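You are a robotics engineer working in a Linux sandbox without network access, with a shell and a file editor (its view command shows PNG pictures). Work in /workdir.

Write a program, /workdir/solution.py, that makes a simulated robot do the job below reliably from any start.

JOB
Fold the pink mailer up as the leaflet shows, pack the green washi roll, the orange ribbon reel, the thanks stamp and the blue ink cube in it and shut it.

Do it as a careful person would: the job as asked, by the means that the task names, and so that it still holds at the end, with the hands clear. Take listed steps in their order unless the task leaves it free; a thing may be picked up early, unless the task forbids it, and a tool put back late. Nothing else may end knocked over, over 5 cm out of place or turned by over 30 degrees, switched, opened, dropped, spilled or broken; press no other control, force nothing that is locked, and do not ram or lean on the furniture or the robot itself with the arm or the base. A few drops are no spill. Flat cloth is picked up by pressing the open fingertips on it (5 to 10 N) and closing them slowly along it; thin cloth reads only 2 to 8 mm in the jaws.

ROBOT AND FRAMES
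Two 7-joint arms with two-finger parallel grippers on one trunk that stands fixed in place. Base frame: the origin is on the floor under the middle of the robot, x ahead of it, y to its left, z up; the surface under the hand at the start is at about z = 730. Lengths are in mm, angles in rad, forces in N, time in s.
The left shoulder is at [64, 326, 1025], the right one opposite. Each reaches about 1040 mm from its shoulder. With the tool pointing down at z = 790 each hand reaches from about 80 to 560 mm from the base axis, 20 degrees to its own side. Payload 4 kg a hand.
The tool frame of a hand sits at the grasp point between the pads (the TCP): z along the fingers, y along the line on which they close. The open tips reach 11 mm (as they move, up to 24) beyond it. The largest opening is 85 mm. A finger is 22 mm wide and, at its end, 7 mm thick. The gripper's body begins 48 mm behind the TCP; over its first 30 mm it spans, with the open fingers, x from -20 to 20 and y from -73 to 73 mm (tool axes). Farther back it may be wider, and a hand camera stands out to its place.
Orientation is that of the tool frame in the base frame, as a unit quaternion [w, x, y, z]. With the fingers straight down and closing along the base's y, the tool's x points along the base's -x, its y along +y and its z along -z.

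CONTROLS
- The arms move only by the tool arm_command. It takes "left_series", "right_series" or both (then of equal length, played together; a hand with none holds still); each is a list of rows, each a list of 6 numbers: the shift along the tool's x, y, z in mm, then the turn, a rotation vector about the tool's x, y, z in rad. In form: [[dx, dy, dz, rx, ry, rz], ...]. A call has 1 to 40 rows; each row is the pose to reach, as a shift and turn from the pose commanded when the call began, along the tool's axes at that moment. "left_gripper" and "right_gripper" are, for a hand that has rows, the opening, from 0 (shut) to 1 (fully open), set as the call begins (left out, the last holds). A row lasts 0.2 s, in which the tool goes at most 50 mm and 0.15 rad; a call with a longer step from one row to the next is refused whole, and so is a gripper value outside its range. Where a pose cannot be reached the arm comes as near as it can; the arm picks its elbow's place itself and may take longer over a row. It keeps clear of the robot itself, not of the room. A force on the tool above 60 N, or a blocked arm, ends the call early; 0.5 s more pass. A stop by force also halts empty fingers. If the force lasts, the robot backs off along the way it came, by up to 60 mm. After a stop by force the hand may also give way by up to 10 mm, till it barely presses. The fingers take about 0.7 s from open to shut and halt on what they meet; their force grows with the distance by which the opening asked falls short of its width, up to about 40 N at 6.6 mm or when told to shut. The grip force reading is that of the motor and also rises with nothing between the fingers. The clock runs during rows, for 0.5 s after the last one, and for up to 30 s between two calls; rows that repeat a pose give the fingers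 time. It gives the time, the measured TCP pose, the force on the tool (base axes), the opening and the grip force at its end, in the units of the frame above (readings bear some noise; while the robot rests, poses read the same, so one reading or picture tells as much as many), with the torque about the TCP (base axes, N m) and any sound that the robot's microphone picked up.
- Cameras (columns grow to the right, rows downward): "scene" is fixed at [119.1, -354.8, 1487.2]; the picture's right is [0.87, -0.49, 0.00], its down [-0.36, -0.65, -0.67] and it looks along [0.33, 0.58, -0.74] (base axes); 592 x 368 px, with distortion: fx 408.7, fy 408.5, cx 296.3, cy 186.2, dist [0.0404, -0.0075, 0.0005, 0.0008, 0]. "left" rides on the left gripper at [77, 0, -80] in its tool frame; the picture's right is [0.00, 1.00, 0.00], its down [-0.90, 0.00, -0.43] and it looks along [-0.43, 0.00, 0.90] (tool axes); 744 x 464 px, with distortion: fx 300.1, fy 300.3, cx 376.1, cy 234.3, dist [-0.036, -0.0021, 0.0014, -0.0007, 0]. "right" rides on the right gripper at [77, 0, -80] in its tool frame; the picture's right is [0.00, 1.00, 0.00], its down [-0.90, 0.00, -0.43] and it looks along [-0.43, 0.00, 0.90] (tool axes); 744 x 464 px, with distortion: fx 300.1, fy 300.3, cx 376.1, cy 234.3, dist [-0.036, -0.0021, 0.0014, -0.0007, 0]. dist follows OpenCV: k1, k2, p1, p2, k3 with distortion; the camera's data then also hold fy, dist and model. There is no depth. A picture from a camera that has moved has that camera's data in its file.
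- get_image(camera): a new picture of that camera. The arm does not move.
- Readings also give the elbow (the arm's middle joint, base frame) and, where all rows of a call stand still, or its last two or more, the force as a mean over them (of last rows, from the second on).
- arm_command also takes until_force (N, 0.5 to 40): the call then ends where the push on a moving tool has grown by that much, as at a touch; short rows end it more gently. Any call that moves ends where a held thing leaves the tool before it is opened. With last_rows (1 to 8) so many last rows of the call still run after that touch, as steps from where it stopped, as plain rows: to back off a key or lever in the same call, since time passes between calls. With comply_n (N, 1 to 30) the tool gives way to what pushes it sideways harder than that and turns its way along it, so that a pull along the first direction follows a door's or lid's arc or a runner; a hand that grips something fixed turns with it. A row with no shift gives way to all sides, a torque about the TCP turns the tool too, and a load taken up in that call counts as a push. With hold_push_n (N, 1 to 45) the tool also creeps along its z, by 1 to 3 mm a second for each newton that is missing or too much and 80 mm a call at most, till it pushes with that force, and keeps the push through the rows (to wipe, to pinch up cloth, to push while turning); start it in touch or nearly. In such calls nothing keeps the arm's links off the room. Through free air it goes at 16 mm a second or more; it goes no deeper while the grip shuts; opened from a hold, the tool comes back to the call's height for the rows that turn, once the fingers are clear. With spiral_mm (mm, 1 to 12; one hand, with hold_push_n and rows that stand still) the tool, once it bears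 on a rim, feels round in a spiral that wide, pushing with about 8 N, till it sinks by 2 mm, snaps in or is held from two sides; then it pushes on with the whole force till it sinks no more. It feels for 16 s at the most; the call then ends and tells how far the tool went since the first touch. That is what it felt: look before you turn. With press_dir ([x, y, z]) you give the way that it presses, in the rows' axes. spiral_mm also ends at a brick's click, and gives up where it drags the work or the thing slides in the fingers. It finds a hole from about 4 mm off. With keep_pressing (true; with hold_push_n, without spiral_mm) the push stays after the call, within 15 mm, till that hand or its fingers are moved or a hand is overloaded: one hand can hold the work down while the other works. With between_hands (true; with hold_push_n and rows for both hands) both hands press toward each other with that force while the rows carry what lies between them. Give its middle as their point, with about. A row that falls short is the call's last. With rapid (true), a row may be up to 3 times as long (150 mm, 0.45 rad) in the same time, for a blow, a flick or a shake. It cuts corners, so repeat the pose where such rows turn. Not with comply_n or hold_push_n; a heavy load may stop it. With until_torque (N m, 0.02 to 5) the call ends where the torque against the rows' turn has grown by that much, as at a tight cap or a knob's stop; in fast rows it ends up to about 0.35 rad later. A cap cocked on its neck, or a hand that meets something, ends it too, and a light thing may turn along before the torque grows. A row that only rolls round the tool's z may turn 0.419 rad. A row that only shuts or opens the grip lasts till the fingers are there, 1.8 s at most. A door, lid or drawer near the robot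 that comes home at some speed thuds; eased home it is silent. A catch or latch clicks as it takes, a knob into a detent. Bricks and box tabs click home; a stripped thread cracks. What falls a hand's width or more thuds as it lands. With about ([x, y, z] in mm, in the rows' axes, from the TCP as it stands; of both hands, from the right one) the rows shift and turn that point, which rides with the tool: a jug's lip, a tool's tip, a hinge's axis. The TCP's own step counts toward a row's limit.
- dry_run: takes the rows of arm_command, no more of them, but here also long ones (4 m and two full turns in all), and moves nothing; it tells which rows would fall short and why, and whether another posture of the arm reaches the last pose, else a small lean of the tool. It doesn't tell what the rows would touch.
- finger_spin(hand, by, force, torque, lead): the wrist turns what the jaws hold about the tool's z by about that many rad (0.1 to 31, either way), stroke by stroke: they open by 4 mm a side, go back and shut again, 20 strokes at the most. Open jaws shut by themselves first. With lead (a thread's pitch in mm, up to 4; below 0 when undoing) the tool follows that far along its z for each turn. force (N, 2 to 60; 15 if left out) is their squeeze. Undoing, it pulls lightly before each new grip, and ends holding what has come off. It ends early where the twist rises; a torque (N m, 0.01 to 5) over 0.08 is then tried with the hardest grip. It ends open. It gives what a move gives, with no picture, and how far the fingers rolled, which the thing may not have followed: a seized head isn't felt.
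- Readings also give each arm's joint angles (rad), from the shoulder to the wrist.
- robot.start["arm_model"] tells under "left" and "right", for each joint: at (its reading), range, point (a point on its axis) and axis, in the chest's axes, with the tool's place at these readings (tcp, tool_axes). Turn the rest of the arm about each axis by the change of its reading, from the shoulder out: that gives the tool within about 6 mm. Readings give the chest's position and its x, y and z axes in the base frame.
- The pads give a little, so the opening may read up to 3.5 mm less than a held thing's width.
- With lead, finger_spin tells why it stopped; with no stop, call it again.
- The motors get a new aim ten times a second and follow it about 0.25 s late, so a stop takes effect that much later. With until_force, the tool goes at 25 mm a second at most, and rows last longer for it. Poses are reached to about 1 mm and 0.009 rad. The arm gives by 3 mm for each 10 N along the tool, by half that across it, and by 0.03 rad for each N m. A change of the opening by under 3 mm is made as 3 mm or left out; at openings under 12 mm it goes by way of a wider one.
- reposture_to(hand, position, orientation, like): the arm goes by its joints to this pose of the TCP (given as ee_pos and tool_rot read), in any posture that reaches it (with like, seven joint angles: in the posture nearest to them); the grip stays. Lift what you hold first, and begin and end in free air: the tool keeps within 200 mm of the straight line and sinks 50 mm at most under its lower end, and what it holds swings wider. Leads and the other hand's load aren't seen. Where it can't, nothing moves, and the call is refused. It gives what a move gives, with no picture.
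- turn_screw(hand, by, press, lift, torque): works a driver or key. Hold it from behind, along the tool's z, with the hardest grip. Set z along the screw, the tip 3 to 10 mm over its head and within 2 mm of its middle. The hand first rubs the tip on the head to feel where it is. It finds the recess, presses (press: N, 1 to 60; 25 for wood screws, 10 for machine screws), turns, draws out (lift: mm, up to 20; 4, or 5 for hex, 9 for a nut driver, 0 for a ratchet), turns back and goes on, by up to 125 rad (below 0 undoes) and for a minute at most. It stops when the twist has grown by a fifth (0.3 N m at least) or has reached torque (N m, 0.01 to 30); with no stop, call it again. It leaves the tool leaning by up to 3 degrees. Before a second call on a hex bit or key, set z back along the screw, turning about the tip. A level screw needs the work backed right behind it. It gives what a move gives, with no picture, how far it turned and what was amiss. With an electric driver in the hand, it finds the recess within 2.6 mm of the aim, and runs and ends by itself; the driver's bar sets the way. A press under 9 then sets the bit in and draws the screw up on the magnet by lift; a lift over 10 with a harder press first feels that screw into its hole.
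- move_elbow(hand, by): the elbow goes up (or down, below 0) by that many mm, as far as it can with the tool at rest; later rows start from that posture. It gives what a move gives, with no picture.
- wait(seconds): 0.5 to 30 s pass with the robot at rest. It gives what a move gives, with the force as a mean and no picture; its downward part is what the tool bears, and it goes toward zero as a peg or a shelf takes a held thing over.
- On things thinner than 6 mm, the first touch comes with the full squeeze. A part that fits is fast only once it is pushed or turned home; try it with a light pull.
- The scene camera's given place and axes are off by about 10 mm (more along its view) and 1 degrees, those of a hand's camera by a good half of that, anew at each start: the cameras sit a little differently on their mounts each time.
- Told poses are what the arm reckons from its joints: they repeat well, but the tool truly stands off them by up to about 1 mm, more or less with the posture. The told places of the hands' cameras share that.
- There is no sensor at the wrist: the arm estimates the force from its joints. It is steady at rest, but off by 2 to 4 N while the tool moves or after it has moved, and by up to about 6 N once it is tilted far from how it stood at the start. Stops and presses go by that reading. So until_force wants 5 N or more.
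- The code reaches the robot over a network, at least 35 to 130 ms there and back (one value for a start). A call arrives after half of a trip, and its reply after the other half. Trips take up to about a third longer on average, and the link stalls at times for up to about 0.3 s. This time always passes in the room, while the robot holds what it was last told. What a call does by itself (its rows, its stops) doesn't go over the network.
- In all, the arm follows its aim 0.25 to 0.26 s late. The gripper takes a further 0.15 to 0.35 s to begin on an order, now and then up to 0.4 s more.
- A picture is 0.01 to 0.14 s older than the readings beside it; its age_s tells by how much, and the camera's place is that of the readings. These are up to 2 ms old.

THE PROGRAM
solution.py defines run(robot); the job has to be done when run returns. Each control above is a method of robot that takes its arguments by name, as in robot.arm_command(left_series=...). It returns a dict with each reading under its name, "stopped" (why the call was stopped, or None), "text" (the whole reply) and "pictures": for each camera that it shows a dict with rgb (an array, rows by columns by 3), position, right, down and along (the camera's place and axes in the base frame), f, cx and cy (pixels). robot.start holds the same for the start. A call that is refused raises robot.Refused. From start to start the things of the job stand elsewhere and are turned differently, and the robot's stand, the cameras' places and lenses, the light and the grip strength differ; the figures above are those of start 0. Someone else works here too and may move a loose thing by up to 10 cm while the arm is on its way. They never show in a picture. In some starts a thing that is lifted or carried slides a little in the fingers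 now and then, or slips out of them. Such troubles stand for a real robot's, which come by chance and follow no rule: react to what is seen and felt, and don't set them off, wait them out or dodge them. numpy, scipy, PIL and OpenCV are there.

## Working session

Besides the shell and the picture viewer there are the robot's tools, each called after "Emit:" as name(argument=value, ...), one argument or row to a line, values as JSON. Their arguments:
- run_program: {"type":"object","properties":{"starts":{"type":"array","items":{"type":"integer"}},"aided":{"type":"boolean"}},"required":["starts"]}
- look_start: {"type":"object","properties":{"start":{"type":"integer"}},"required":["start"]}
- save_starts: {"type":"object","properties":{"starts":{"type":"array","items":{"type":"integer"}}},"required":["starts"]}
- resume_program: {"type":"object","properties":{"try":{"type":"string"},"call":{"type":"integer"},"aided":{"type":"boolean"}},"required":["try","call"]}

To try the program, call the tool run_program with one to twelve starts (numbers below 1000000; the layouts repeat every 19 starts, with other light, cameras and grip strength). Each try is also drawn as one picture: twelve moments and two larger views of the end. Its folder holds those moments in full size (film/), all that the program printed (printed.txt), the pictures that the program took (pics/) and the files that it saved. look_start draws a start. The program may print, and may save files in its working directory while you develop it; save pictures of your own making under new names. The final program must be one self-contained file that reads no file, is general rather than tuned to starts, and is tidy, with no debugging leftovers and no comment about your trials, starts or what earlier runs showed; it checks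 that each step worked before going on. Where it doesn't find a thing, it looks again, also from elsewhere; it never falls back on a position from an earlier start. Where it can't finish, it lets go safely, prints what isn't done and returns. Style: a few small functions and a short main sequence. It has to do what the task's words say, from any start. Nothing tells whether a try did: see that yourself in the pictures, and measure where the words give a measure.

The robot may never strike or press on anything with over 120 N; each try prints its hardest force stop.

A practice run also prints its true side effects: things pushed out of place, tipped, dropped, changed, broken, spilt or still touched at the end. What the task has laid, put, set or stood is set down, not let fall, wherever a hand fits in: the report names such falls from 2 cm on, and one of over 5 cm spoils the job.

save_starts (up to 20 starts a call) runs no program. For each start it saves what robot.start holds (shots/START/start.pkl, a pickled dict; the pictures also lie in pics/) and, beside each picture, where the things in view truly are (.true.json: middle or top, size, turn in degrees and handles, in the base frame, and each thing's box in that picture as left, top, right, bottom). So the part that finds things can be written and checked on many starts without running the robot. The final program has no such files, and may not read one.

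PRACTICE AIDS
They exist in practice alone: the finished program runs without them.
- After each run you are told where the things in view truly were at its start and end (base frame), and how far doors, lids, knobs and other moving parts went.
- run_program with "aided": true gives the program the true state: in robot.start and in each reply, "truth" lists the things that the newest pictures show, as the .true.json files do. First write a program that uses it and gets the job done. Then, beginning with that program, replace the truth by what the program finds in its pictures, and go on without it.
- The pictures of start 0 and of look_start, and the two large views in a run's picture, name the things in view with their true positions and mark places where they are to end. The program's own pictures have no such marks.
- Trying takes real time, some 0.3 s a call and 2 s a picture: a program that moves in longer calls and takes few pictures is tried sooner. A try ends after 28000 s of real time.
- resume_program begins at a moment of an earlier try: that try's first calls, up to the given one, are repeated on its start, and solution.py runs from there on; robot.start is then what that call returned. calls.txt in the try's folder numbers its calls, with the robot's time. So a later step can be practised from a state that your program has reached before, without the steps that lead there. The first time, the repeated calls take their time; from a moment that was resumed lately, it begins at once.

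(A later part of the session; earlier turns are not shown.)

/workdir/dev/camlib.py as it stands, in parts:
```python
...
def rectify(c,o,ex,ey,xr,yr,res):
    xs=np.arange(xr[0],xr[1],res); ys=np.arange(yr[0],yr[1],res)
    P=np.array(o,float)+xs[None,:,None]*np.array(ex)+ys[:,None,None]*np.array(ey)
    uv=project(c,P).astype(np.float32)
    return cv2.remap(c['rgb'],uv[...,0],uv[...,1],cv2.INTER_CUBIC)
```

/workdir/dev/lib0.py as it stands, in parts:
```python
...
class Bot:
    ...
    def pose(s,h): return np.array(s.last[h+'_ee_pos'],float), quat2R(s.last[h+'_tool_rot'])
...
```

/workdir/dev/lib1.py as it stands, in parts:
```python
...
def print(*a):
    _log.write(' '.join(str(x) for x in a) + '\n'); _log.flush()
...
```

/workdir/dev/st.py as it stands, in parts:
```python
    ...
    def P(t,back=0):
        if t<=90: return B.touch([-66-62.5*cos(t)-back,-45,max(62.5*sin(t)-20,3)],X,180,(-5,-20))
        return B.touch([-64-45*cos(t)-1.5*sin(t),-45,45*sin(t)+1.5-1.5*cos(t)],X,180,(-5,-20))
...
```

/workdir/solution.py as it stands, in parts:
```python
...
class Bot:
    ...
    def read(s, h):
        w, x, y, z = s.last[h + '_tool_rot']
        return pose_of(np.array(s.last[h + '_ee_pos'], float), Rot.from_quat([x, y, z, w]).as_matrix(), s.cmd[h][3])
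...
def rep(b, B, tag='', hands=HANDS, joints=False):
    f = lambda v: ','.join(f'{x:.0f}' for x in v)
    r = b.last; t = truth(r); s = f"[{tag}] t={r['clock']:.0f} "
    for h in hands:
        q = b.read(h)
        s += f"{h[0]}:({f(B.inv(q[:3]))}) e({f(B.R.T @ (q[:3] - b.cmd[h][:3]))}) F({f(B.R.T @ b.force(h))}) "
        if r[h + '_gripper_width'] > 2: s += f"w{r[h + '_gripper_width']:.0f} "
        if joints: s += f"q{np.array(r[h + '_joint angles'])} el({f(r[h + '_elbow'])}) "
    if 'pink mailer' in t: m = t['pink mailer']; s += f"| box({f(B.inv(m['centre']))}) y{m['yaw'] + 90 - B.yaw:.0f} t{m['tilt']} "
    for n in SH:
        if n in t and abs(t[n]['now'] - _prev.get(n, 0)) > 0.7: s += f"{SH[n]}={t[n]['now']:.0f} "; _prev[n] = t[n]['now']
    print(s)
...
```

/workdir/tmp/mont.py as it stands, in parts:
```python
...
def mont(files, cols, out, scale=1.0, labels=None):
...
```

View /workdir/tmp/m.png

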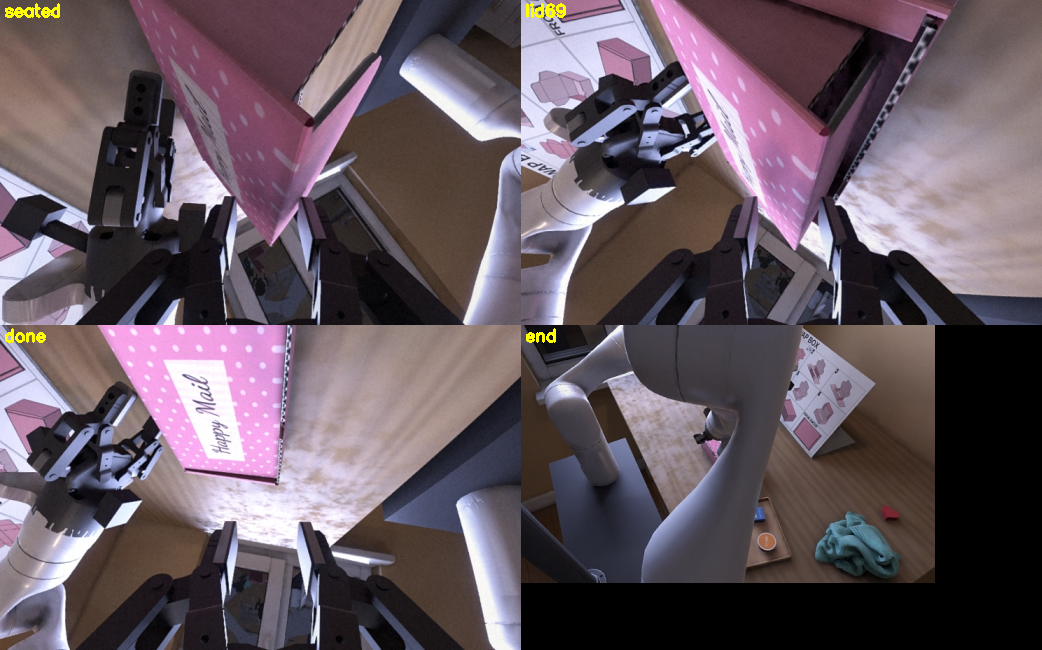

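```bash
cd /workdir; cp dev/st.py dev/st_046.py; ls shots/0 shots/0/pics; cat tmp/mont.py; cat dev/camlib.py; python - <<'E'
import sys; sys.path.insert(0,'tmp')
from mont import mont
mont([f'shots/{i}/pics/000_scene.png' for i in range(1,17)],4,'tmp/m.png',0.75,[str(i) for i in range(1,17)])
E
```

```text
shots/0:
pics
start.pkl

shots/0/pics:
000_left.json
000_left.png
000_left.true.json
000_right.json
000_right.png
000_right.true.json
000_scene.json
000_scene.png
000_scene.true.json
import sys, cv2, numpy as np
def mont(files, cols, out, scale=1.0, labels=None):
    ims=[cv2.imread(f) if isinstance(f,str) else f for f in files]
    ims=[cv2.resize(i,None,fx=scale,fy=scale,interpolation=cv2.INTER_AREA if scale<1 else cv2.INTER_CUBIC) for i in ims]
    h=max(i.shape[0] for i in ims); w=max(i.shape[1] for i in ims)
    rows=(len(ims)+cols-1)//cols
    M=np.zeros((rows*h,cols*w,3),np.uint8)
    for k,i in enumerate(ims):
        r,c=divmod(k,cols); M[r*h:r*h+i.shape[0],c*w:c*w+i.shape[1]]=i
        if labels: cv2.putText(M,str(labels[k]),(c*w+4,r*h+16),0,0.55,(0,255,255),2)
    cv2.imwrite(out,M)
import numpy as np, cv2
def project(c,P):
    P=np.asarray(P,float)-c['position']
    x=P@c['right']; y=P@c['down']; z=P@c['along']
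    x=x/z; y=y/z; k1,k2,p1,p2,k3=c.get('dist',np.zeros(5)); r2=x*x+y*y
    g=1+k1*r2+k2*r2**2+k3*r2**3
    xd=x*g+2*p1*x*y+p2*(r2+2*x*x); yd=y*g+p1*(r2+2*y*y)+2*p2*x*y
    return np.stack([c['f']*xd+c['cx'],c.get('fy',c['f'])*yd+c['cy']],-1)
def rectify(c,o,ex,ey,xr,yr,res):
    xs=np.arange(xr[0],xr[1],res); ys=np.arange(yr[0],yr[1],res)
    P=np.array(o,float)+xs[None,:,None]*np.array(ex)+ys[:,None,None]*np.array(ey)
    uv=project(c,P).astype(np.float32)
    return cv2.remap(c['rgb'],uv[...,0],uv[...,1],cv2.INTER_CUBIC)
```

View /workdir/tmp/m.png

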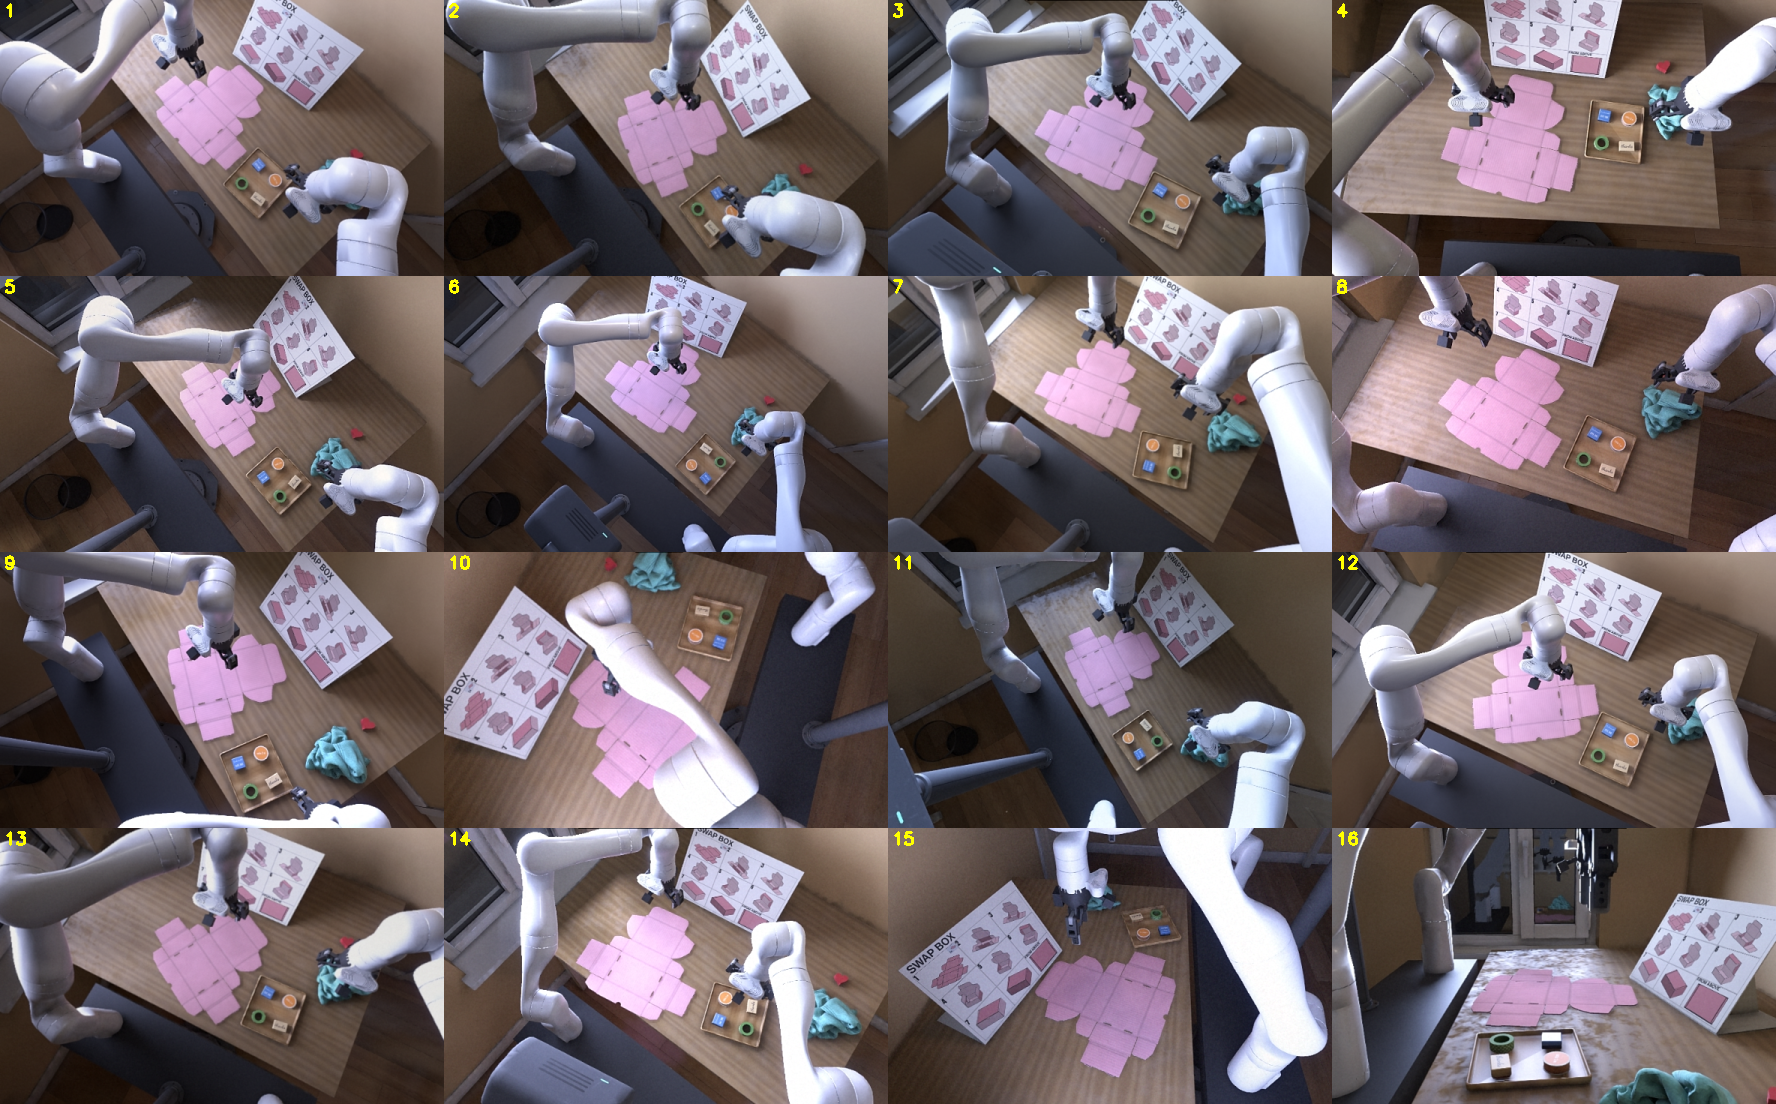

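```bash
cd /workdir; python - <<'E'
import sys,pickle,json,numpy as np,cv2; sys.path.insert(0,'tmp'); sys.path.insert(0,'dev')
from mont import mont
from camlib import *
ims=[]
for i in range(19):
    s=pickle.load(open(f'shots/{i}/start.pkl','rb')); c=s['pictures']['right']
    T={}
    for k in ('scene','right','left'):
        j=json.load(open(f'shots/{i}/pics/000_{k}.true.json'))
        for t in (j if isinstance(j,list) else j.get('things',j)): T[t['name']]=t
    if i==0: print(c.keys(), [ (n,t) for n,t in T.items() if 'mailer' not in n][:6])
    it=[T[n]['centre'] for n in T if any(k in n for k in('washi','reel','stamp','cube')) and 'goal' not in n]
    m=np.mean(it,0)
    c={k:(np.array(v) if isinstance(v,list) else v) for k,v in c.items()}
    ims.append(rectify(c,[m[0],m[1],752],[0,-1,0],[-1,0,0],(-130,130),(-130,130),1.0)[...,::-1].copy())
    print(i,np.round(m), [ (n.split()[-1],T[n].get('size')) for n in T if any(k in n for k in('washi','reel','stamp','cube')) and 'goal' not in n] if i<4 else '', T['pink mailer'].get('size'), T['pink mailer']['centre'][2],[T[n]['centre'] for n in T if 'leaflet' in n or 'shirt' in n])
mont(ims,7,'tmp/m.png',1.0,list(range(19)))
E
```

```text
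dict_keys(['position', 'right', 'down', 'along', 'f', 'cx', 'cy', 'fy', 'dist', 'model', 'age_s', 'rgb']) [('green washi roll', {'name': 'green washi roll', 'centre': [314.0, -5.0, 743.0], 'size': [49.0, 47.0, 18.0], 'yaw': 75.0, 'tilt': 0, 'foot_top_z': [734.0, 752.0], 'box': [67, -17, 134, 37]}), ('orange ribbon reel', {'name': 'orange ribbon reel', 'centre': [387.0, -114.0, 743.0], 'size': [50.0, 50.0, 18.0], 'yaw': -125.0, 'tilt': 0, 'foot_top_z': [734.0, 752.0], 'box': [2, 61, 64, 116]}), ('thanks stamp', {'name': 'thanks stamp', 'centre': [291.0, -88.0, 743.0], 'size': [50.0, 34.0, 19.0], 'yaw': -99.0, 'tilt': 0, 'foot_top_z': [734.0, 753.0], 'box': [-6, -9, 55, 16]}), ('blue ink cube', {'name': 'blue ink cube', 'centre': [410.0, -31.0, 743.0], 'size': [40.0, 40.0, 18.0], 'yaw': -111.0, 'tilt': 0, 'foot_top_z': [734.0, 752.0], 'box': [83, 81, 133, 133]}), ('teal t-shirt', {'name': 'teal t-shirt', 'centre': [588.0, -250.0, 763.0], 'corners': [[476.0, -214.0, 742.0], [571.0, -329.0, 800.0], [682.0, -309.0, 734.0], [653.0, -151.0, 741.0]], 'top_z': 834.0, 'own_corners': [[509.0, -197.0, 732.0], [684.0, -177.0, 735.0], [655.0, -245.0, 731.0], [566.0, -253.0, 731.0]], 'lies_open': 0.18, 'neck': [652.0, -267.0, 732.0], 'box': [-21, 167, 93, 306]})]
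0 [350. -60. 743.] [('roll', [49.0, 47.0, 18.0]), ('reel', [50.0, 50.0, 18.0]), ('stamp', [50.0, 34.0, 19.0]), ('cube', [40.0, 40.0, 18.0])] [196.0, 128.0, 3.0] 731.0 [[588.0, -250.0, 763.0]]
1 [479. -87. 743.] [('roll', [49.0, 47.0, 18.0]), ('reel', [50.0, 50.0, 18.0]), ('stamp', [50.0, 34.0, 19.0]), ('cube', [40.0, 40.0, 18.0])] [196.0, 128.0, 3.0] 731.0 []
2 [ 411. -196.  743.] [('roll', [49.0, 47.0, 18.0]), ('reel', [50.0, 50.0, 18.0]), ('stamp', [50.0, 34.0, 19.0]), ('cube', [40.0, 40.0, 18.0])] [196.0, 128.0, 3.0] 731.0 []
3 [ 402. -149.  743.] [('roll', [49.0, 47.0, 18.0]), ('reel', [50.0, 50.0, 18.0]), ('stamp', [50.0, 34.0, 19.0]), ('cube', [40.0, 40.0, 18.0])] [196.0, 128.0, 3.0] 731.0 []
4 [550. -83. 743.]  [196.0, 128.0, 3.0] 731.0 [[638.0, -299.0, 763.0]]
5 [ 458. -238.  743.]  [196.0, 128.0, 3.0] 731.0 [[688.0, -349.0, 763.0]]
6 [ 332. -173.  743.]  [196.0, 128.0, 3.0] 731.0 [[588.0, -250.0, 763.0]]
7 [ 346. -121.  743.]  [196.0, 128.0, 3.0] 731.0 []
8 [ 382. -148.  743.]  [196.0, 128.0, 3.0] 731.0 [[588.0, -349.0, 763.0]]
9 [ 374. -328.  743.]  [196.0, 128.0, 3.0] 731.0 []
10 [ 374. -244.  743.]  [196.0, 128.0, 3.0] 731.0 [[638.0, -399.0, 763.0]]
11 [ 365. -170.  743.]  [196.0, 128.0, 3.0] 731.0 [[588.0, -349.0, 763.0]]
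12 [ 376. -182.  743.]  [196.0, 128.0, 3.0] 731.0 [[588.0, -400.0, 763.0]]
13 [ 379. -206.  743.]  [196.0, 128.0, 3.0] 731.0 [[588.0, -400.0, 763.0], [812.0, 93.0, 863.0]]
14 [ 457. -119.  743.]  [196.0, 128.0, 3.0] 731.0 [[855.0, 166.0, 863.0]]
15 [ 343. -238.  743.]  [196.0, 128.0, 3.0] 731.0 [[588.0, -399.0, 763.0], [817.0, 114.0, 863.0]]
16 [ 368. -253.  743.]  [196.0, 128.0, 3.0] 731.0 [[588.0, -450.0, 763.0], [820.0, 50.0, 863.0]]
17 [ 420. -190.  743.]  [196.0, 128.0, 3.0] 732.0 [[688.0, -350.0, 763.0]]
18 [ 380. -145.  743.]  [196.0, 128.0, 3.0] 731.0 [[588.0, -350.0, 763.0]]
```

View /workdir/tmp/m.png

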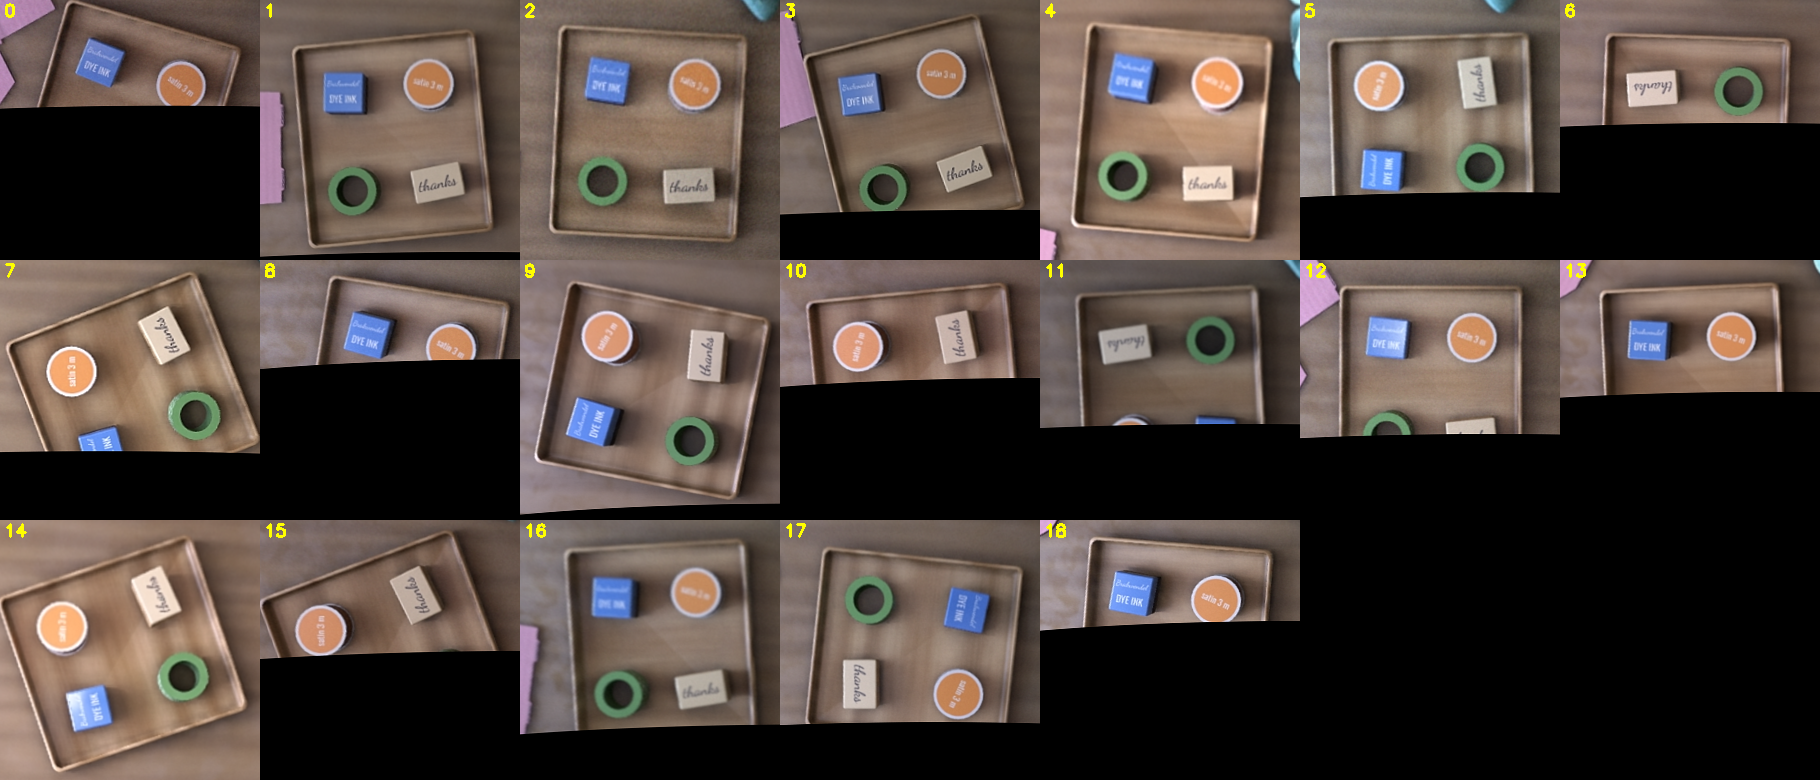

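```bash
cd /workdir; python - <<'E'
import sys,pickle,json,numpy as np,cv2; sys.path.insert(0,'tmp'); sys.path.insert(0,'dev')
from mont import mont
np.set_printoptions(precision=2,suppress=True,linewidth=200)
ims=[]
def feat(rgb):
    r,g,b=np.log(cv2.GaussianBlur(rgb,(0,0),.8).astype(np.float32)+12).transpose(2,0,1); return r-g,b-g
fs=[pickle.load(open(f'shots/{i}/start.pkl','rb'))['pictures']['left']['rgb'] for i in (0,6,7,8,11,16)]
fs+=[pickle.load(open(f,'rb'))['pictures'][c]['rgb'] for f,c in (('runs/046_start0/lid69.pkl','right'),('runs/043_start0/winghleft.pkl','left'))]
for rgb in fs:
    a,b=feat(rgb); p=np.minimum(a,b*1.0)
    q=np.minimum(.5*a+b*.8,a+.0*b)
    ims+= [rgb[...,::-1].copy(), cv2.applyColorMap(np.clip((p+.1)*600,0,255).astype(np.uint8),cv2.COLORMAP_JET)]
mont(ims,4,'tmp/m.png',0.55)
for i in range(19):
    s=pickle.load(open(f'shots/{i}/start.pkl','rb')); rgb=s['pictures']['left']['rgb']; a,b=feat(rgb); p=np.minimum(a,b)
    m=p>.1; w=(b<0)&(a>.1)
    print(i,np.median(a[m]).round(2),np.median(b[m]).round(2),np.median(rgb[m],0),'wood',np.median(a[w]).round(2),np.percentile(b[w],[50,95]),s['chest position'],np.array(s['arm_model']['left']['point'][0] if isinstance(s['arm_model']['left'],dict) and 'point' in s['arm_model']['left'] else 0))
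E
```

```text
0 0.25 0.24 [175. 132. 171.] wood 0.2 [-0.11 -0.02] [0.2, 0.1, 1024.9] [  60.   330.  -128.4]
1 0.22 0.22 [252. 196. 251.] wood 0.17 [-0.1  -0.01] [0.1, -0.2, 1024.9] [  60.   330.  -128.4]
2 0.23 0.19 [226. 176. 217.] wood 0.15 [-0.15 -0.07] [0.1, -0.0, 1024.9] [  60.   330.  -128.4]
3 0.23 0.21 [198. 155. 195.] wood 0.15 [-0.14 -0.06] [0.2, -0.1, 1024.7] [  60.   330.  -128.4]
4 0.15 0.28 [202. 172. 232.] wood 0.13 [-0.17 -0.07] [0.0, 0.1, 1024.9] [  60.   330.  -128.4]
5 0.23 0.2 [240. 187. 232.] wood 0.16 [-0.11 -0.02] [-0.1, -0.1, 1024.8] [  60.   330.  -128.4]
6 0.22 0.26 [196. 154. 203.] wood 0.16 [-0.1  -0.03] [-0.0, 0.1, 1024.8] [  60.   330.  -128.4]
7 0.24 0.19 [235. 182. 225.] wood 0.17 [-0.13 -0.03] [-0.0, 0.0, 1024.8] [  60.   330.  -128.4]
8 0.25 0.23 [216. 165. 212.] wood 0.17 [-0.1  -0.01] [0.0, -0.1, 1024.7] [  60.   330.  -128.4]
9 0.23 0.25 [184. 143. 189.] wood 0.15 [-0.09 -0.02] [0.0, 0.0, 1024.8] [  60.   330.  -128.4]
10 0.22 0.26 [212. 166. 221.] wood 0.17 [-0.09 -0.02] [-0.1, -0.1, 1024.9] [  60.   330.  -128.4]
11 0.17 0.26 [194. 163. 215.] wood 0.14 [-0.17 -0.09] [0.0, -0.0, 1024.8] [  60.   330.  -128.4]
12 0.22 0.21 [230. 180. 227.] wood 0.16 [-0.13 -0.03] [0.2, -0.0, 1024.9] [  60.   330.  -128.4]
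13 0.27 0.21 [200. 149. 187.] wood 0.19 [-0.12 -0.02] [-0.0, -0.1, 1024.7] [  60.   330.  -128.4]
14 0.16 0.15 [234. 194. 231.] wood 0.16 [-0.15 -0.07] [0.2, 0.1, 1024.8] [  60.   330.  -128.4]
15 0.21 0.26 [178. 141. 187.] wood 0.16 [-0.09 -0.03] [-0.1, 0.1, 1024.8] [  60.   330.  -128.4]
16 0.19 0.23 [199. 162. 207.] wood 0.13 [-0.14 -0.08] [0.0, -0.0, 1024.9] [  60.   330.  -128.4]
17 0.22 0.26 [208. 164. 217.] wood 0.14 [-0.09 -0.02] [-0.1, 0.0, 1024.8] [  60.   330.  -128.4]
18 0.21 0.23 [223. 178. 230.] wood 0.14 [-0.11 -0.05] [0.1, 0.0, 1024.9] [  60.   330.  -128.4]
```

View /workdir/tmp/m.png

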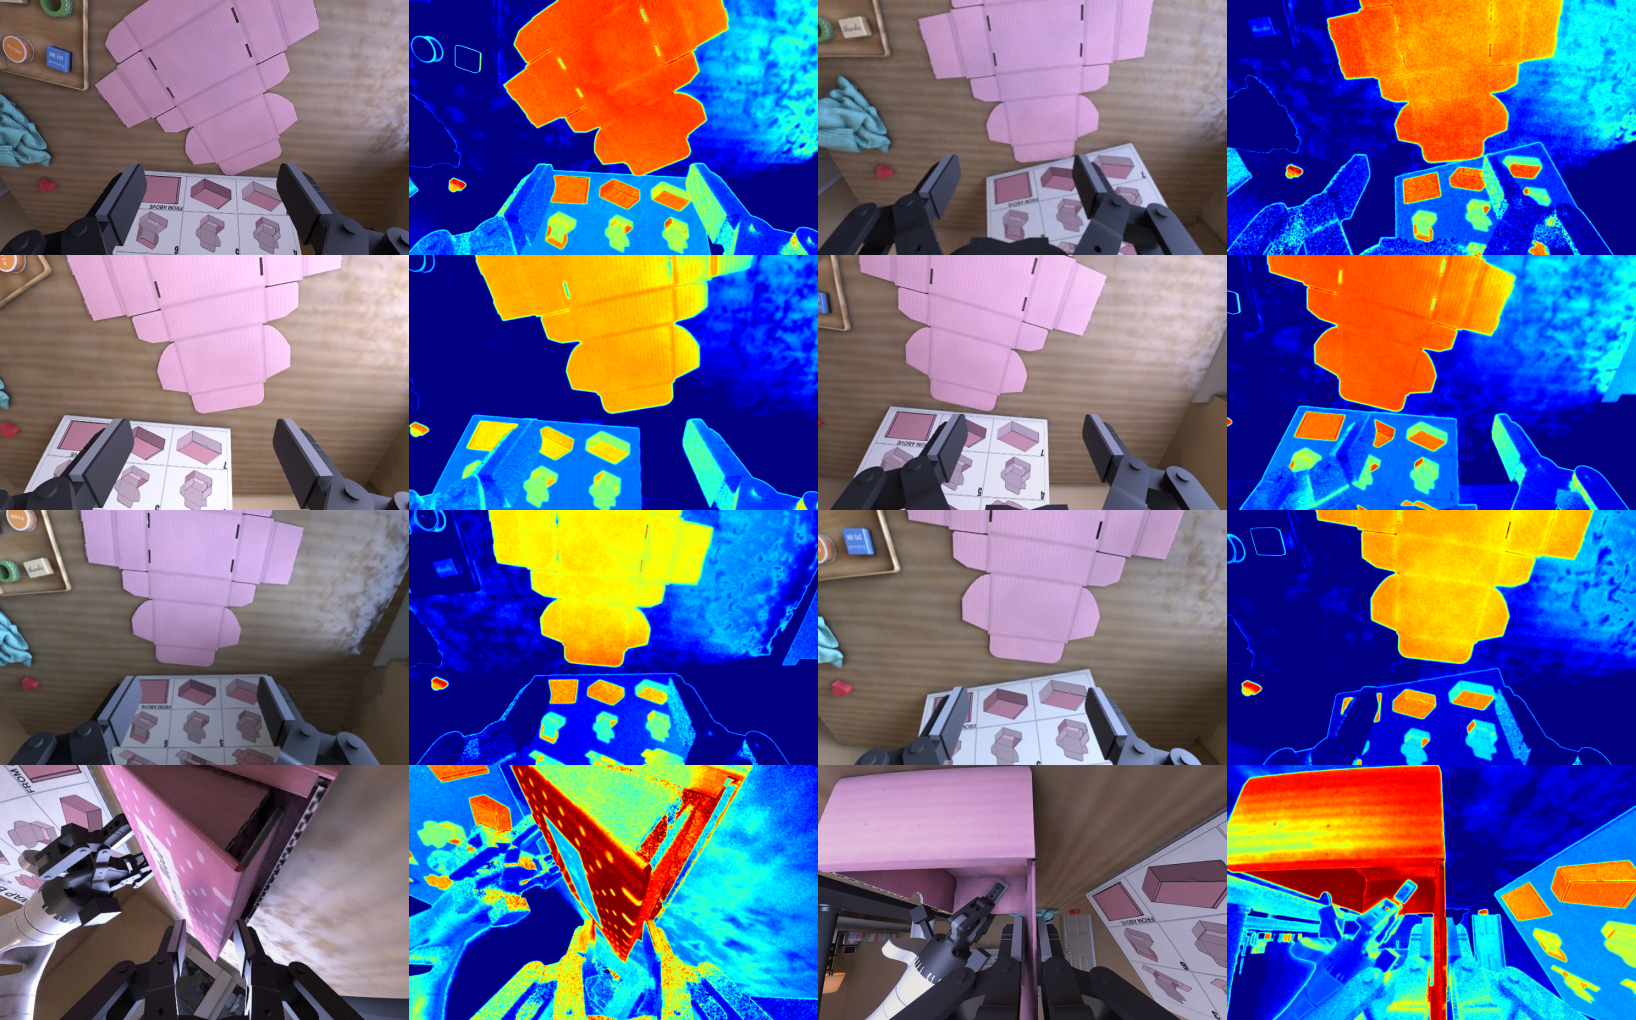

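```bash
cd /workdir; mkdir -p src; cat > src/a_geom.py <<'E'
"""Folds the pink mailer, packs the four things in it and shuts it.

Lengths are in mm, angles in degrees. The mailer's own frame has u toward the lid, v to the left
and z up from the table. A hand's pose is [x, y, z of the shut fingertips, heading of its camera,
lean toward x, lean toward y].
"""
import cv2
import numpy as np
from scipy.spatial.transform import Rotation

X, Y, Z = np.eye(3)
TABLE = 730.0
TIP = 24.0
HAND = {1: 'left', -1: 'right'}
HANDS = ('left', 'right')


class Trouble(Exception):
    """A step has not worked and cannot be mended."""


# ---------------------------------------------------------------- geometry

def sin(deg):
    return np.sin(np.radians(deg))


def cos(deg):
    return np.cos(np.radians(deg))


def rot(axis, deg=1.0):
    return cv2.Rodrigues(np.asarray(axis, float) * np.radians(deg))[0]


def axes(pose):
    return rot([-pose[5], pose[4], 0]) @ rot(Z, pose[3] - 180) @ np.diag([-1.0, 1, -1])


def tcp(pose):
    return pose[:3] - TIP * axes(pose)[:, 2]


def pose_of(point, tool, near):
    """The pose with this TCP and these tool axes whose heading is nearest to near."""
    up = -tool[:, 2]
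    side = np.hypot(up[0], up[1])
    lean = up[:2] / max(side, 1e-9) * np.degrees(np.arctan2(side, up[2]))
    camera = rot([lean[1], -lean[0], 0]) @ tool[:, 0]
    heading = np.degrees(np.arctan2(camera[1], camera[0]))
    return np.r_[point + TIP * tool[:, 2], near + (heading - near + 180) % 360 - 180, lean]


def shortening(width):
    """How far the open fingertips stand back from their shut place."""
    return 57 - np.sqrt(57 ** 2 - (width / 2 - 5) ** 2) if width > 10 else 0.0


class Frame:
    """A place on the table. Called with a point in it, it gives a hand's pose."""

    def __init__(self, x, y, yaw=0.0):
        self.origin, self.yaw, self.turn = np.array([x, y, TABLE]), yaw, rot(Z, yaw)

    def __call__(self, point, heading, lean=(0, 0), width=0, pitch=0, corner=(0, 0)):
        """pitch leans the hand toward its camera; corner picks the spot of the tips (tool x, y) that is placed."""
        place = self.origin + self.turn @ point
        tool = axes([0, 0, 0, heading + self.yaw, *(self.turn[:2, :2] @ lean)]) @ rot(Y, -pitch)
        return pose_of(place - tool @ [*corner, TIP - shortening(width)], tool, heading + self.yaw)

    def touch(self, point, push, heading, lean):
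        """The pose in which the shut fingertips, pushing that way, just reach the point."""
        across, along, _ = np.abs(push @ axes([0, 0, 0, heading, *lean]))
        return self(point - push * (11 * across + 6.5 * along), heading, lean)

    def tilted(self, pose, u, z, deg):
        """The pose tilted toward the lid about the line along v through u, z."""
        turn, pivot = rot(self.turn @ Y, deg), self.origin + self.turn @ [u, 0, z]
        return pose_of(pivot + turn @ (tcp(pose) - pivot), turn @ axes(pose), pose[3])

    def local(self, point):
        return (point - self.origin) @ self.turn


def die_cut():
    """The blank's panels: name -> parent, a point on the crease, the crease's axis, outline."""
    def whole(half):
        return half + [(u, -v) for u, v in half[::-1]]

    panels = {'base': (None, None, None, whole([(-64, 98), (64, 98)])),
              'front': ('base', (-64, 0), Y, whole([(-126.5, 95), (-64, 95)])),
              'back': ('base', (64, 0), -Y, whole([(64, 95), (127, 95)])),
              'lid': ('back', (127, 0), -Y, whole([(127, 88), (252, 88)])),
              'tuck': ('lid', (252, 0), -Y, whole([(252, 83), (290, 83), (303, 78), (308, 65)]))}
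    ear = [(66, 95), (124, 95), (122, 132), (110, 155), (66, 155)]
    for s, side in HAND.items():
        for name, parent, crease, outline in (
                ('front_ear', 'front', 95, [(-u, v) for u, v in ear]),
                ('back_ear', 'back', 95, ear),
                ('outer', 'base', 98, [(-65, 98), (65, 98), (65, 161), (-65, 161)]),
                ('top', side + '_outer', 161, [(-61, 161), (61, 161), (61, 168), (-61, 168)]),
                ('inner', side + '_top', 168, [(-61, 168), (61, 168), (59, 230), (-59, 230)]),
                ('wing', 'lid', 87, [(131, 87), (245, 87), (227, 142), (185, 142), (160, 134), (140, 115)])):
            panels[f'{side}_{name}'] = (parent, (0, s * crease), s * X, [(u, s * v) for u, v in outline])
    return panels


PANELS = die_cut()


def placements(state):
    """Each panel's turn and shift in the base frame, for the mailer's place and crease angles."""
    placed = {'base': (rot(Z, state['yaw']), np.array([state['x'], state['y'], TABLE + 1.5]))}
    for name, (parent, point, axis, _) in list(PANELS.items())[1:]:
        (turn, shift), fold, crease = placed[parent], rot(axis, state[name]), np.r_[point, 0]
        placed[name] = turn @ fold, shift + turn @ (crease - fold @ crease)
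    return placed


def edge_samples(outline):
    """Points along an outline and the outward normal at each."""
    corners = np.array(outline, float)
    way = np.sign(cv2.contourArea(corners.astype(np.float32), True))
    points, normals = [], []
    for a, b in zip(corners, np.roll(corners, -1, 0)):
        length = np.linalg.norm(b - a)
        for share in np.arange(3, length - 2, 5) / length:
            points.append([*(a + share * (b - a)), 0])
            normals.append(np.array([b[1] - a[1], a[0] - b[0], 0]) * way / length)
    return np.array(points), np.array(normals)


CORNERS = {name: np.c_[panel[3], np.zeros(len(panel[3]))] for name, panel in PANELS.items()}
EDGES = {name: edge_samples(panel[3]) for name, panel in PANELS.items()}


E
cat > src/b_see.py <<'E'
# ---------------------------------------------------------------- seeing the mailer

def mount(hand):
    """The names of the unknown shifts and turns of a hand's camera on its mount."""
    return [f'{hand}_mount_{i}' for i in range(6)]


def robot_balls(reading):
    """Balls (x, y, z, radius) that cover the grippers and forearms."""
    balls = []
    for hand in HANDS:
        tool = Rotation.from_quat(np.roll(reading[hand + '_tool_rot'], -1)).as_matrix()
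        half, point = reading[hand + '_gripper_width'] / 2, np.array(reading[hand + '_ee_pos'])
        elbow = (reading[hand + '_elbow'] - point) @ tool
        chains = [[(0, s * (half + 4), 16, 15), (0, s * (half + 15), -25, 22), (0, s * 46, -68, 28)] for s in HAND]
        chains += [[(0, 0, -60, 30), (0, 0, -125, 56), (0, 0, -310, 56), (*elbow, 60)],
                   [(80, 0, -95, 36), (55, 35, -160, 36), (55, -35, -160, 36)]]
        for chain in chains:
            for a, b in zip(chain, chain[1:]):
                balls += [np.r_[point + tool @ c[:3], c[3]] for c in np.linspace(a, b, 8)]
    return np.array(balls)


class View:
    """A picture from a hand's camera."""

    def __init__(self, hand, picture, reading, state):
        self.hand, self.picture = hand, picture
        self.rgb = cv2.GaussianBlur(picture['rgb'].astype(np.float32), (0, 0), 0.7)
        red, green, blue = self.rgb.transpose(2, 0, 1)
        self.magenta = (red + blue) / 2 - green
        redder, bluer = np.log((red + 12) / (green + 12)), np.log((blue + 12) / (green + 12))
        self.pink = np.minimum.reduce([(redder + bluer) / 2, redder + .05, bluer + .17])
        self.free = np.ones(red.shape, np.uint8)
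        position, turn = self.camera(state)
        for ball in robot_balls(reading):
            x, y, depth = (ball[:3] - position) @ turn
            if depth > ball[3] + 15:
                for point in self.project(ball[:3] + ball[3] * np.r_[turn.T[:1], -turn.T[:1]] * 0, state)[:1]:
                    size = picture['f'] * ball[3] / depth * np.hypot(1, np.hypot(x, y) / depth)
                    cv2.circle(self.free, tuple(point.astype(int).tolist()), int(size), 0, -1)
        self.against = (np.clip((0.125 - self.pink) / 0.04, -1, 1) * self.free)[::2, ::2].copy()

    def camera(self, state):
        told = np.array([self.picture[k] for k in ('right', 'down', 'along')]).T
        error = np.array([state[k] for k in mount(self.hand)])
        return self.picture['position'] + told @ error[:3], told @ rot(error[3:])

    def project(self, points, state):
        position, turn = self.camera(state)
        seen = (points - position) @ turn
        x, y = (np.clip(seen[..., i] / np.maximum(seen[..., 2], 10), -2.2, 2.2) for i in (0, 1))
        c, r2 = self.picture, x * x + y * y
        k1, k2, p1, p2, _ = c['dist']
        gain = 1 + k1 * np.minimum(r2, 3) + k2 * np.minimum(r2, 3) ** 2
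        return np.stack([c['cx'] + c['f'] * (x * gain + 2 * p1 * x * y + p2 * (r2 + 2 * x * x)),
                         c['cy'] + c['fy'] * (y * gain + 2 * p2 * x * y + p1 * (r2 + 2 * y * y))], -1)

    def silhouette(self, state, placed, shrink=1):
        mask = np.zeros(self.free[::shrink, ::shrink].shape, np.uint8)
        corners = [CORNERS[name] @ turn.T + shift for name, (turn, shift) in placed.items()]
        drawn = np.round(self.project(np.vstack(corners), state) * 8 / shrink).astype(np.int32)
        for polygon in np.split(drawn, np.cumsum([len(c) for c in corners])[:-1]):
            cv2.fillPoly(mask, [polygon], 1, shift=3)
        return mask

    def edges(self, state, reach):
        """Where the picture shows the silhouette's edges: panel -> points, pixels, the pixels' normals."""
        placed, found = placements(state), {}
        inside = cv2.morphologyEx(self.silhouette(state, placed), cv2.MORPH_CLOSE, np.ones((5, 5), np.uint8))
        offsets = np.arange(-reach - 3, reach + 3.1, 0.5)
        step = np.r_[np.ones(4), 0.5, 0, -0.5, -np.ones(4)] / 4.5
        for name, (turn, shift) in placed.items():
            face = 1.5 * Z * np.sign((self.camera(state)[0] - shift) @ turn[:, 2])
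            points, normals = EDGES[name][0] + face, EDGES[name][1]
            at, out, along = (self.project((points + d) @ turn.T + shift, state) for d in (0, normals, np.cross(normals, Z)))
            normal = (along - at)[:, ::-1] * [1, -1]
            normal *= (np.sign(np.sum(normal * (out - at), 1)) / (np.linalg.norm(normal, axis=1) + 1e-9))[:, None]
            lines = (at[:, None] + offsets[:, None] * normal[:, None]).astype(np.float32)
            covered, free, pink, magenta = (cv2.remap(m, lines, None, cv2.INTER_LINEAR)
                                            for m in (inside, self.free, self.pink, self.magenta))
            drop, sharp = (cv2.filter2D(m, -1, step[None]) for m in (pink, magenta))
            best = np.argmax((np.minimum(drop, .15) * np.maximum(sharp, 0) ** .5 * (1 - .4 * (offsets / reach) ** 2))[:, 6:-6], 1) + 6
            rows = np.arange(len(best))
            weight = np.maximum(sharp - .6 * sharp[rows, best, None], 0) * (np.abs(offsets - offsets[best, None]) <= 2) + 1e-9
            good = (free.all(1) & ~covered[:, (offsets >= 3) & (offsets <= 6)].any(1) & covered[:, offsets == -3][:, 0].astype(bool)
                    & (drop[rows, best] > .04) & (pink[rows, best - 5] > .11))
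            found[name] = points[good], (at + (weight @ offsets / weight.sum(1))[:, None] * normal)[good], normal[good]
        return found

    def misses(self, state, found):
        placed = placements(state)
        points = np.vstack([found[name][0] @ turn.T + shift for name, (turn, shift) in placed.items()])
        pixels, normals = (np.vstack([found[name][i] for name in placed]) for i in (1, 2))
        return np.sum((self.project(points, state) - pixels) * normals, 1)


def search(state, views, spread, choices):
    """Tries values for one unknown after the other and keeps those that best cover the pink in the pictures."""
    expected = dict(state)

    def cost(trial, name):
        placed = placements(trial)
        return (sum(cv2.sumElems(v.against * v.silhouette(trial, placed, 2))[0] for v in views)
                + 30 * np.log1p(((trial[name] - expected[name]) / spread[name]) ** 2))

    for _ in range(6):
        before = dict(state)
        for name, steps in choices.items():
            values = [a for a in state[name] + steps if name not in PANELS or -25 <= a <= 150] or [state[name]]
            state[name] = min(values, key=lambda a: cost({**state, name: a}, name))
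        if state == before:
            break


def refine(state, views, spread, expected):
    """Fits the unknowns to the silhouette's edges. Returns how many edge points agree."""
    names = list(spread)
    scale = np.array([spread[n] for n in names], float)
    for reach in (9, 7, 5, 4, 3, 3):
        found = [v.edges(state, reach) for v in views]

        def misses(trial):
            return np.concatenate([v.misses(trial, f) for v, f in zip(views, found)])

        slope = np.array([misses({**state, n: state[n] + .02 * spread[n]}) for n in names]).T
        slope = (slope - misses(state)[:, None]) / .02
        for _ in range(3):
            miss = misses(state)
            weighted = slope.T * .25 / (1 + (miss / (reach / 3)) ** 2)
            off = np.array([state[n] - expected[n] for n in names]) / scale
            hold = 1 / (1 + (off / 2) ** 2)
            change = np.linalg.solve(weighted @ slope + np.diag(hold), -weighted @ miss - hold * off)
            state.update({n: state[n] + d for n, d in zip(names, change * scale)})
    return int(np.sum(np.abs(misses(state)) < 1.2))


E
cat > tmp/v1.py <<'E'
import sys,pickle,time,numpy as np,cv2
exec(open('/workdir/src/a_geom.py').read()+open('/workdir/src/b_see.py').read())
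sys.path.insert(0,'/workdir/tmp')
from mont import mont
np.set_printoptions(precision=2,suppress=True,linewidth=200)
def draw(v,st):
    im=v.picture['rgb'][...,::-1].copy(); im[v.free==0]=im[v.free==0]//2+np.uint8([60,0,0])
    for n,(R,t) in placements(st).items(): cv2.polylines(im,[np.round(v.project(CORNERS[n]@R.T+t,st)*8).astype(np.int32)],True,(0,255,255),1,cv2.LINE_AA,3)
    for n,(p,px,nr) in v.edges(st,3).items():
        for q in px: cv2.circle(im,tuple(np.round(q).astype(int).tolist()),1,(0,160,0),-1)
    return im
def blank_state(): return dict.fromkeys(['x','y','yaw',*list(PANELS)[1:],*mount('left'),*mount('right')],0.0)
if __name__=='__main__':
    A=pickle.load(open('/workdir/runs/003_start1/all.pkl','rb')); print(type(A),len(A)); print(A[0].keys() if isinstance(A[0],dict) else [type(x) for x in A[0]])
E
python tmp/v1.py; grep -n "all.pkl" -B12 runs/003_start1/solution.py | tail -22
```

```text
<class 'dict'> 5Traceback (most recent call last):
  File "/workdir/tmp/v1.py", line 14, in <module>
    A=pickle.load(open('/workdir/runs/003_start1/all.pkl','rb')); print(type(A),len(A)); print(A[0].keys() if isinstance(A[0],dict) else [type(x) for x in A[0]])
                                                                                                                         ~^^^
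KeyError: 0
```

```bash
cd /workdir; ls runs/003_start1; sed -n '/def run/,$p' runs/003_start1/solution.py | cut -c1-220; python -c "
import pickle
A=pickle.load(open('runs/003_start1/all.pkl','rb')); print(A.keys()); B=pickle.load(open('runs/003_start1/b_0.pkl','rb')); print(B.keys())"
```

```text
all.pkl
all.png
b_0.pkl
b_0.png
b_1.pkl
b_1.png
b_2.pkl
b_2.png
b_3.pkl
b_3.png
b_4.pkl
b_4.png
b_5.pkl
b_5.png
b_6.pkl
b_6.png
b_7.pkl
b_7.png
b_8.pkl
b_8.png
calls.txt
film
film.png
pics
printed.txt
solution.py
def run(robot):
    b=Bot(robot)
    c=np.array([462,262,731.]); 
    r=b.move(right=[(np.array([450,-350,1020.]),DOWN)],left=[(np.array([500,262,1020.]),rot(Y,25)@DOWN)])
    b.pic('left','all')
    for i,(x,y) in enumerate([(0,0),(0,130),(0,-130),(170,0),(-90,100),(-90,-100),(130,90),(130,-90),(250,0)]):
        r=b.move(left=[(np.array([462+x+35,262+y,830.]),rot(Y,25)@DOWN)])
        b.pic('left',f'b_{i}')
dict_keys(['stopped', 'text', 'taken', 'truth', 'pictures'])
dict_keys(['stopped', 'text', 'taken', 'truth', 'pictures'])
```

```bash
cd /workdir; cat > tmp/v2.py <<'E'
exec(open('/workdir/tmp/v1.py').read().split("if __name__")[0])
st=blank_state(); st.update(x=462,y=262,yaw=2)
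S=pickle.load(open('shots/1/start.pkl','rb'))
views=[]
for n in ['all']+[f'b_{i}' for i in range(9)]:
    p=pickle.load(open(f'runs/003_start1/{n}.pkl','rb'))['pictures']['left']
    r=dict(S); Rc=np.array([p['right'],p['down'],p['along']]).T; T=Rc@np.array([[0,1,0],[-.9,0,-.43],[-.43,0,.9]]); T=Rotation.from_matrix(T)
    r['left_tool_rot']=np.roll(T.as_quat(),1); r['left_ee_pos']=p['position']-T.apply([77,0,-80]); r['right_ee_pos']=np.array([450,-350,1040.])
    views.append(View('left',p,r,st))
sp=dict(x=20,y=20,yaw=5,**dict(zip(mount('left'),[5,5,5,.6,.6,.6])))
t=time.time(); n=refine(st,views,sp,dict(st)); n=refine(st,views,sp,dict(st)); print(n,time.time()-t,{k:round(float(st[k]),2) for k in sp})
res={}
for v in views:
    f=v.edges(st,4); m=v.misses(st,f); i=0; P=placements(st)
    for name in P:
        pts=f[name][0]; d=(pts@P[name][0].T+P[name][1]-v.camera(st)[0]); 
        for p,dd in zip(pts,d):
            k=np.argmin(np.linalg.norm(EDGES[name][0][:,:2]-p[:2],axis=1)); nn=EDGES[name][1][k]
            w=p@P[name][0].T+P[name][1]; g=(v.project(w+P[name][0]@nn,st)-v.project(w,st))@f[name][2][i-sum(len(f[x][0]) for x in list(P)[:list(P).index(name)])]
            res.setdefault((name,tuple(nn.round(2)[:2].tolist())),{}).setdefault(k,[]).append(-m[i]/g); i+=1
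    print(len(m),np.median(np.abs(m)).round(2),end='; ')
print()
for (name,nn),d in res.items():
    if not name.startswith('right') : print(name,nn,' '.join(f'{np.median(x):.1f}' for k,x in sorted(d.items())))
mont([draw(v,st) for v in views[:2]],2,'tmp/m.png',1.2)
E
python tmp/v2.py
```

```text
515 1.7157351970672607 {'x': 467.67, 'y': 267.85, 'yaw': 1.92, 'left_mount_0': -0.16, 'left_mount_1': -0.33, 'left_mount_2': 2.59, 'left_mount_3': -0.14, 'left_mount_4': 0.43, 'left_mount_5': -0.07}
0 nan; 120 0.34; 79 0.34; 79 0.33; 76 0.95; 49 0.54; 60 0.64; 61 0.68; 62 1.12; 78 0.88; 
front (-1.0, -0.0) 0.3 0.1 0.3 0.2 0.2 0.2 0.2 0.3 0.3 0.2 0.3 0.4 0.2 0.3 0.3 0.3 0.3 -3.5 0.2 0.2 0.0 0.2 0.2 0.2 0.1 0.2 0.2 0.1 0.0 0.1 0.1 0.1 0.0 -0.0
left_front_ear (-1.0, 0.05) 0.7 0.5 0.5 0.5 0.4 0.2 0.3
left_front_ear (-0.89, 0.46) -1.0 -0.9 -0.8 -1.0 -1.0
left_front_ear (-0.0, 1.0) 0.2 0.2 -0.1 0.1 0.2 0.1 0.2 0.2
left_outer (-1.0, 0.0) 0.1
left_top (-1.0, 0.0) -0.0
left_inner (0.0, 1.0) 2.7 3.2 3.1 0.0 -0.3 -0.2 0.1 -0.1 -0.2 2.8 2.8 1.8 1.0 2.1 -0.0 -0.2
left_inner (-1.0, 0.03) -1.2 -0.7 -0.8 -0.3 -0.4 -0.5 -0.7 -0.5 -0.2 -0.2 -0.1 0.0
front (-0.0, 1.0) 1.3
back (1.0, -0.0) 1.2
lid (-0.0, 1.0) 0.4
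left_back_ear (1.0, 0.05) 1.3 1.3 1.3 1.3 1.1 1.0 1.0
left_back_ear (0.89, 0.46) 0.0 0.1 0.0 -0.1 -0.2
left_back_ear (0.0, 1.0) 0.2 0.4 0.2 0.2 0.4 0.1 0.4 -0.0
left_outer (1.0, 0.0) 1.4
left_top (1.0, 0.0) 1.2
left_inner (1.0, 0.03) 0.8 0.7 0.0 1.2 0.5 0.5 0.1 0.3
left_wing (-0.69, 0.72) -2.9
left_wing (-0.95, 0.31) -1.8 0.0 1.4 2.1 1.9
numpy/_core/fromnumeric.py:3860: RuntimeWarning: Mean of empty slice.
  return _methods._mean(a, axis=axis, dtype=dtype,
numpy/_core/_methods.py:144: RuntimeWarning: invalid value encountered in scalar divide
  ret = ret.dtype.type(ret / rcount)
```

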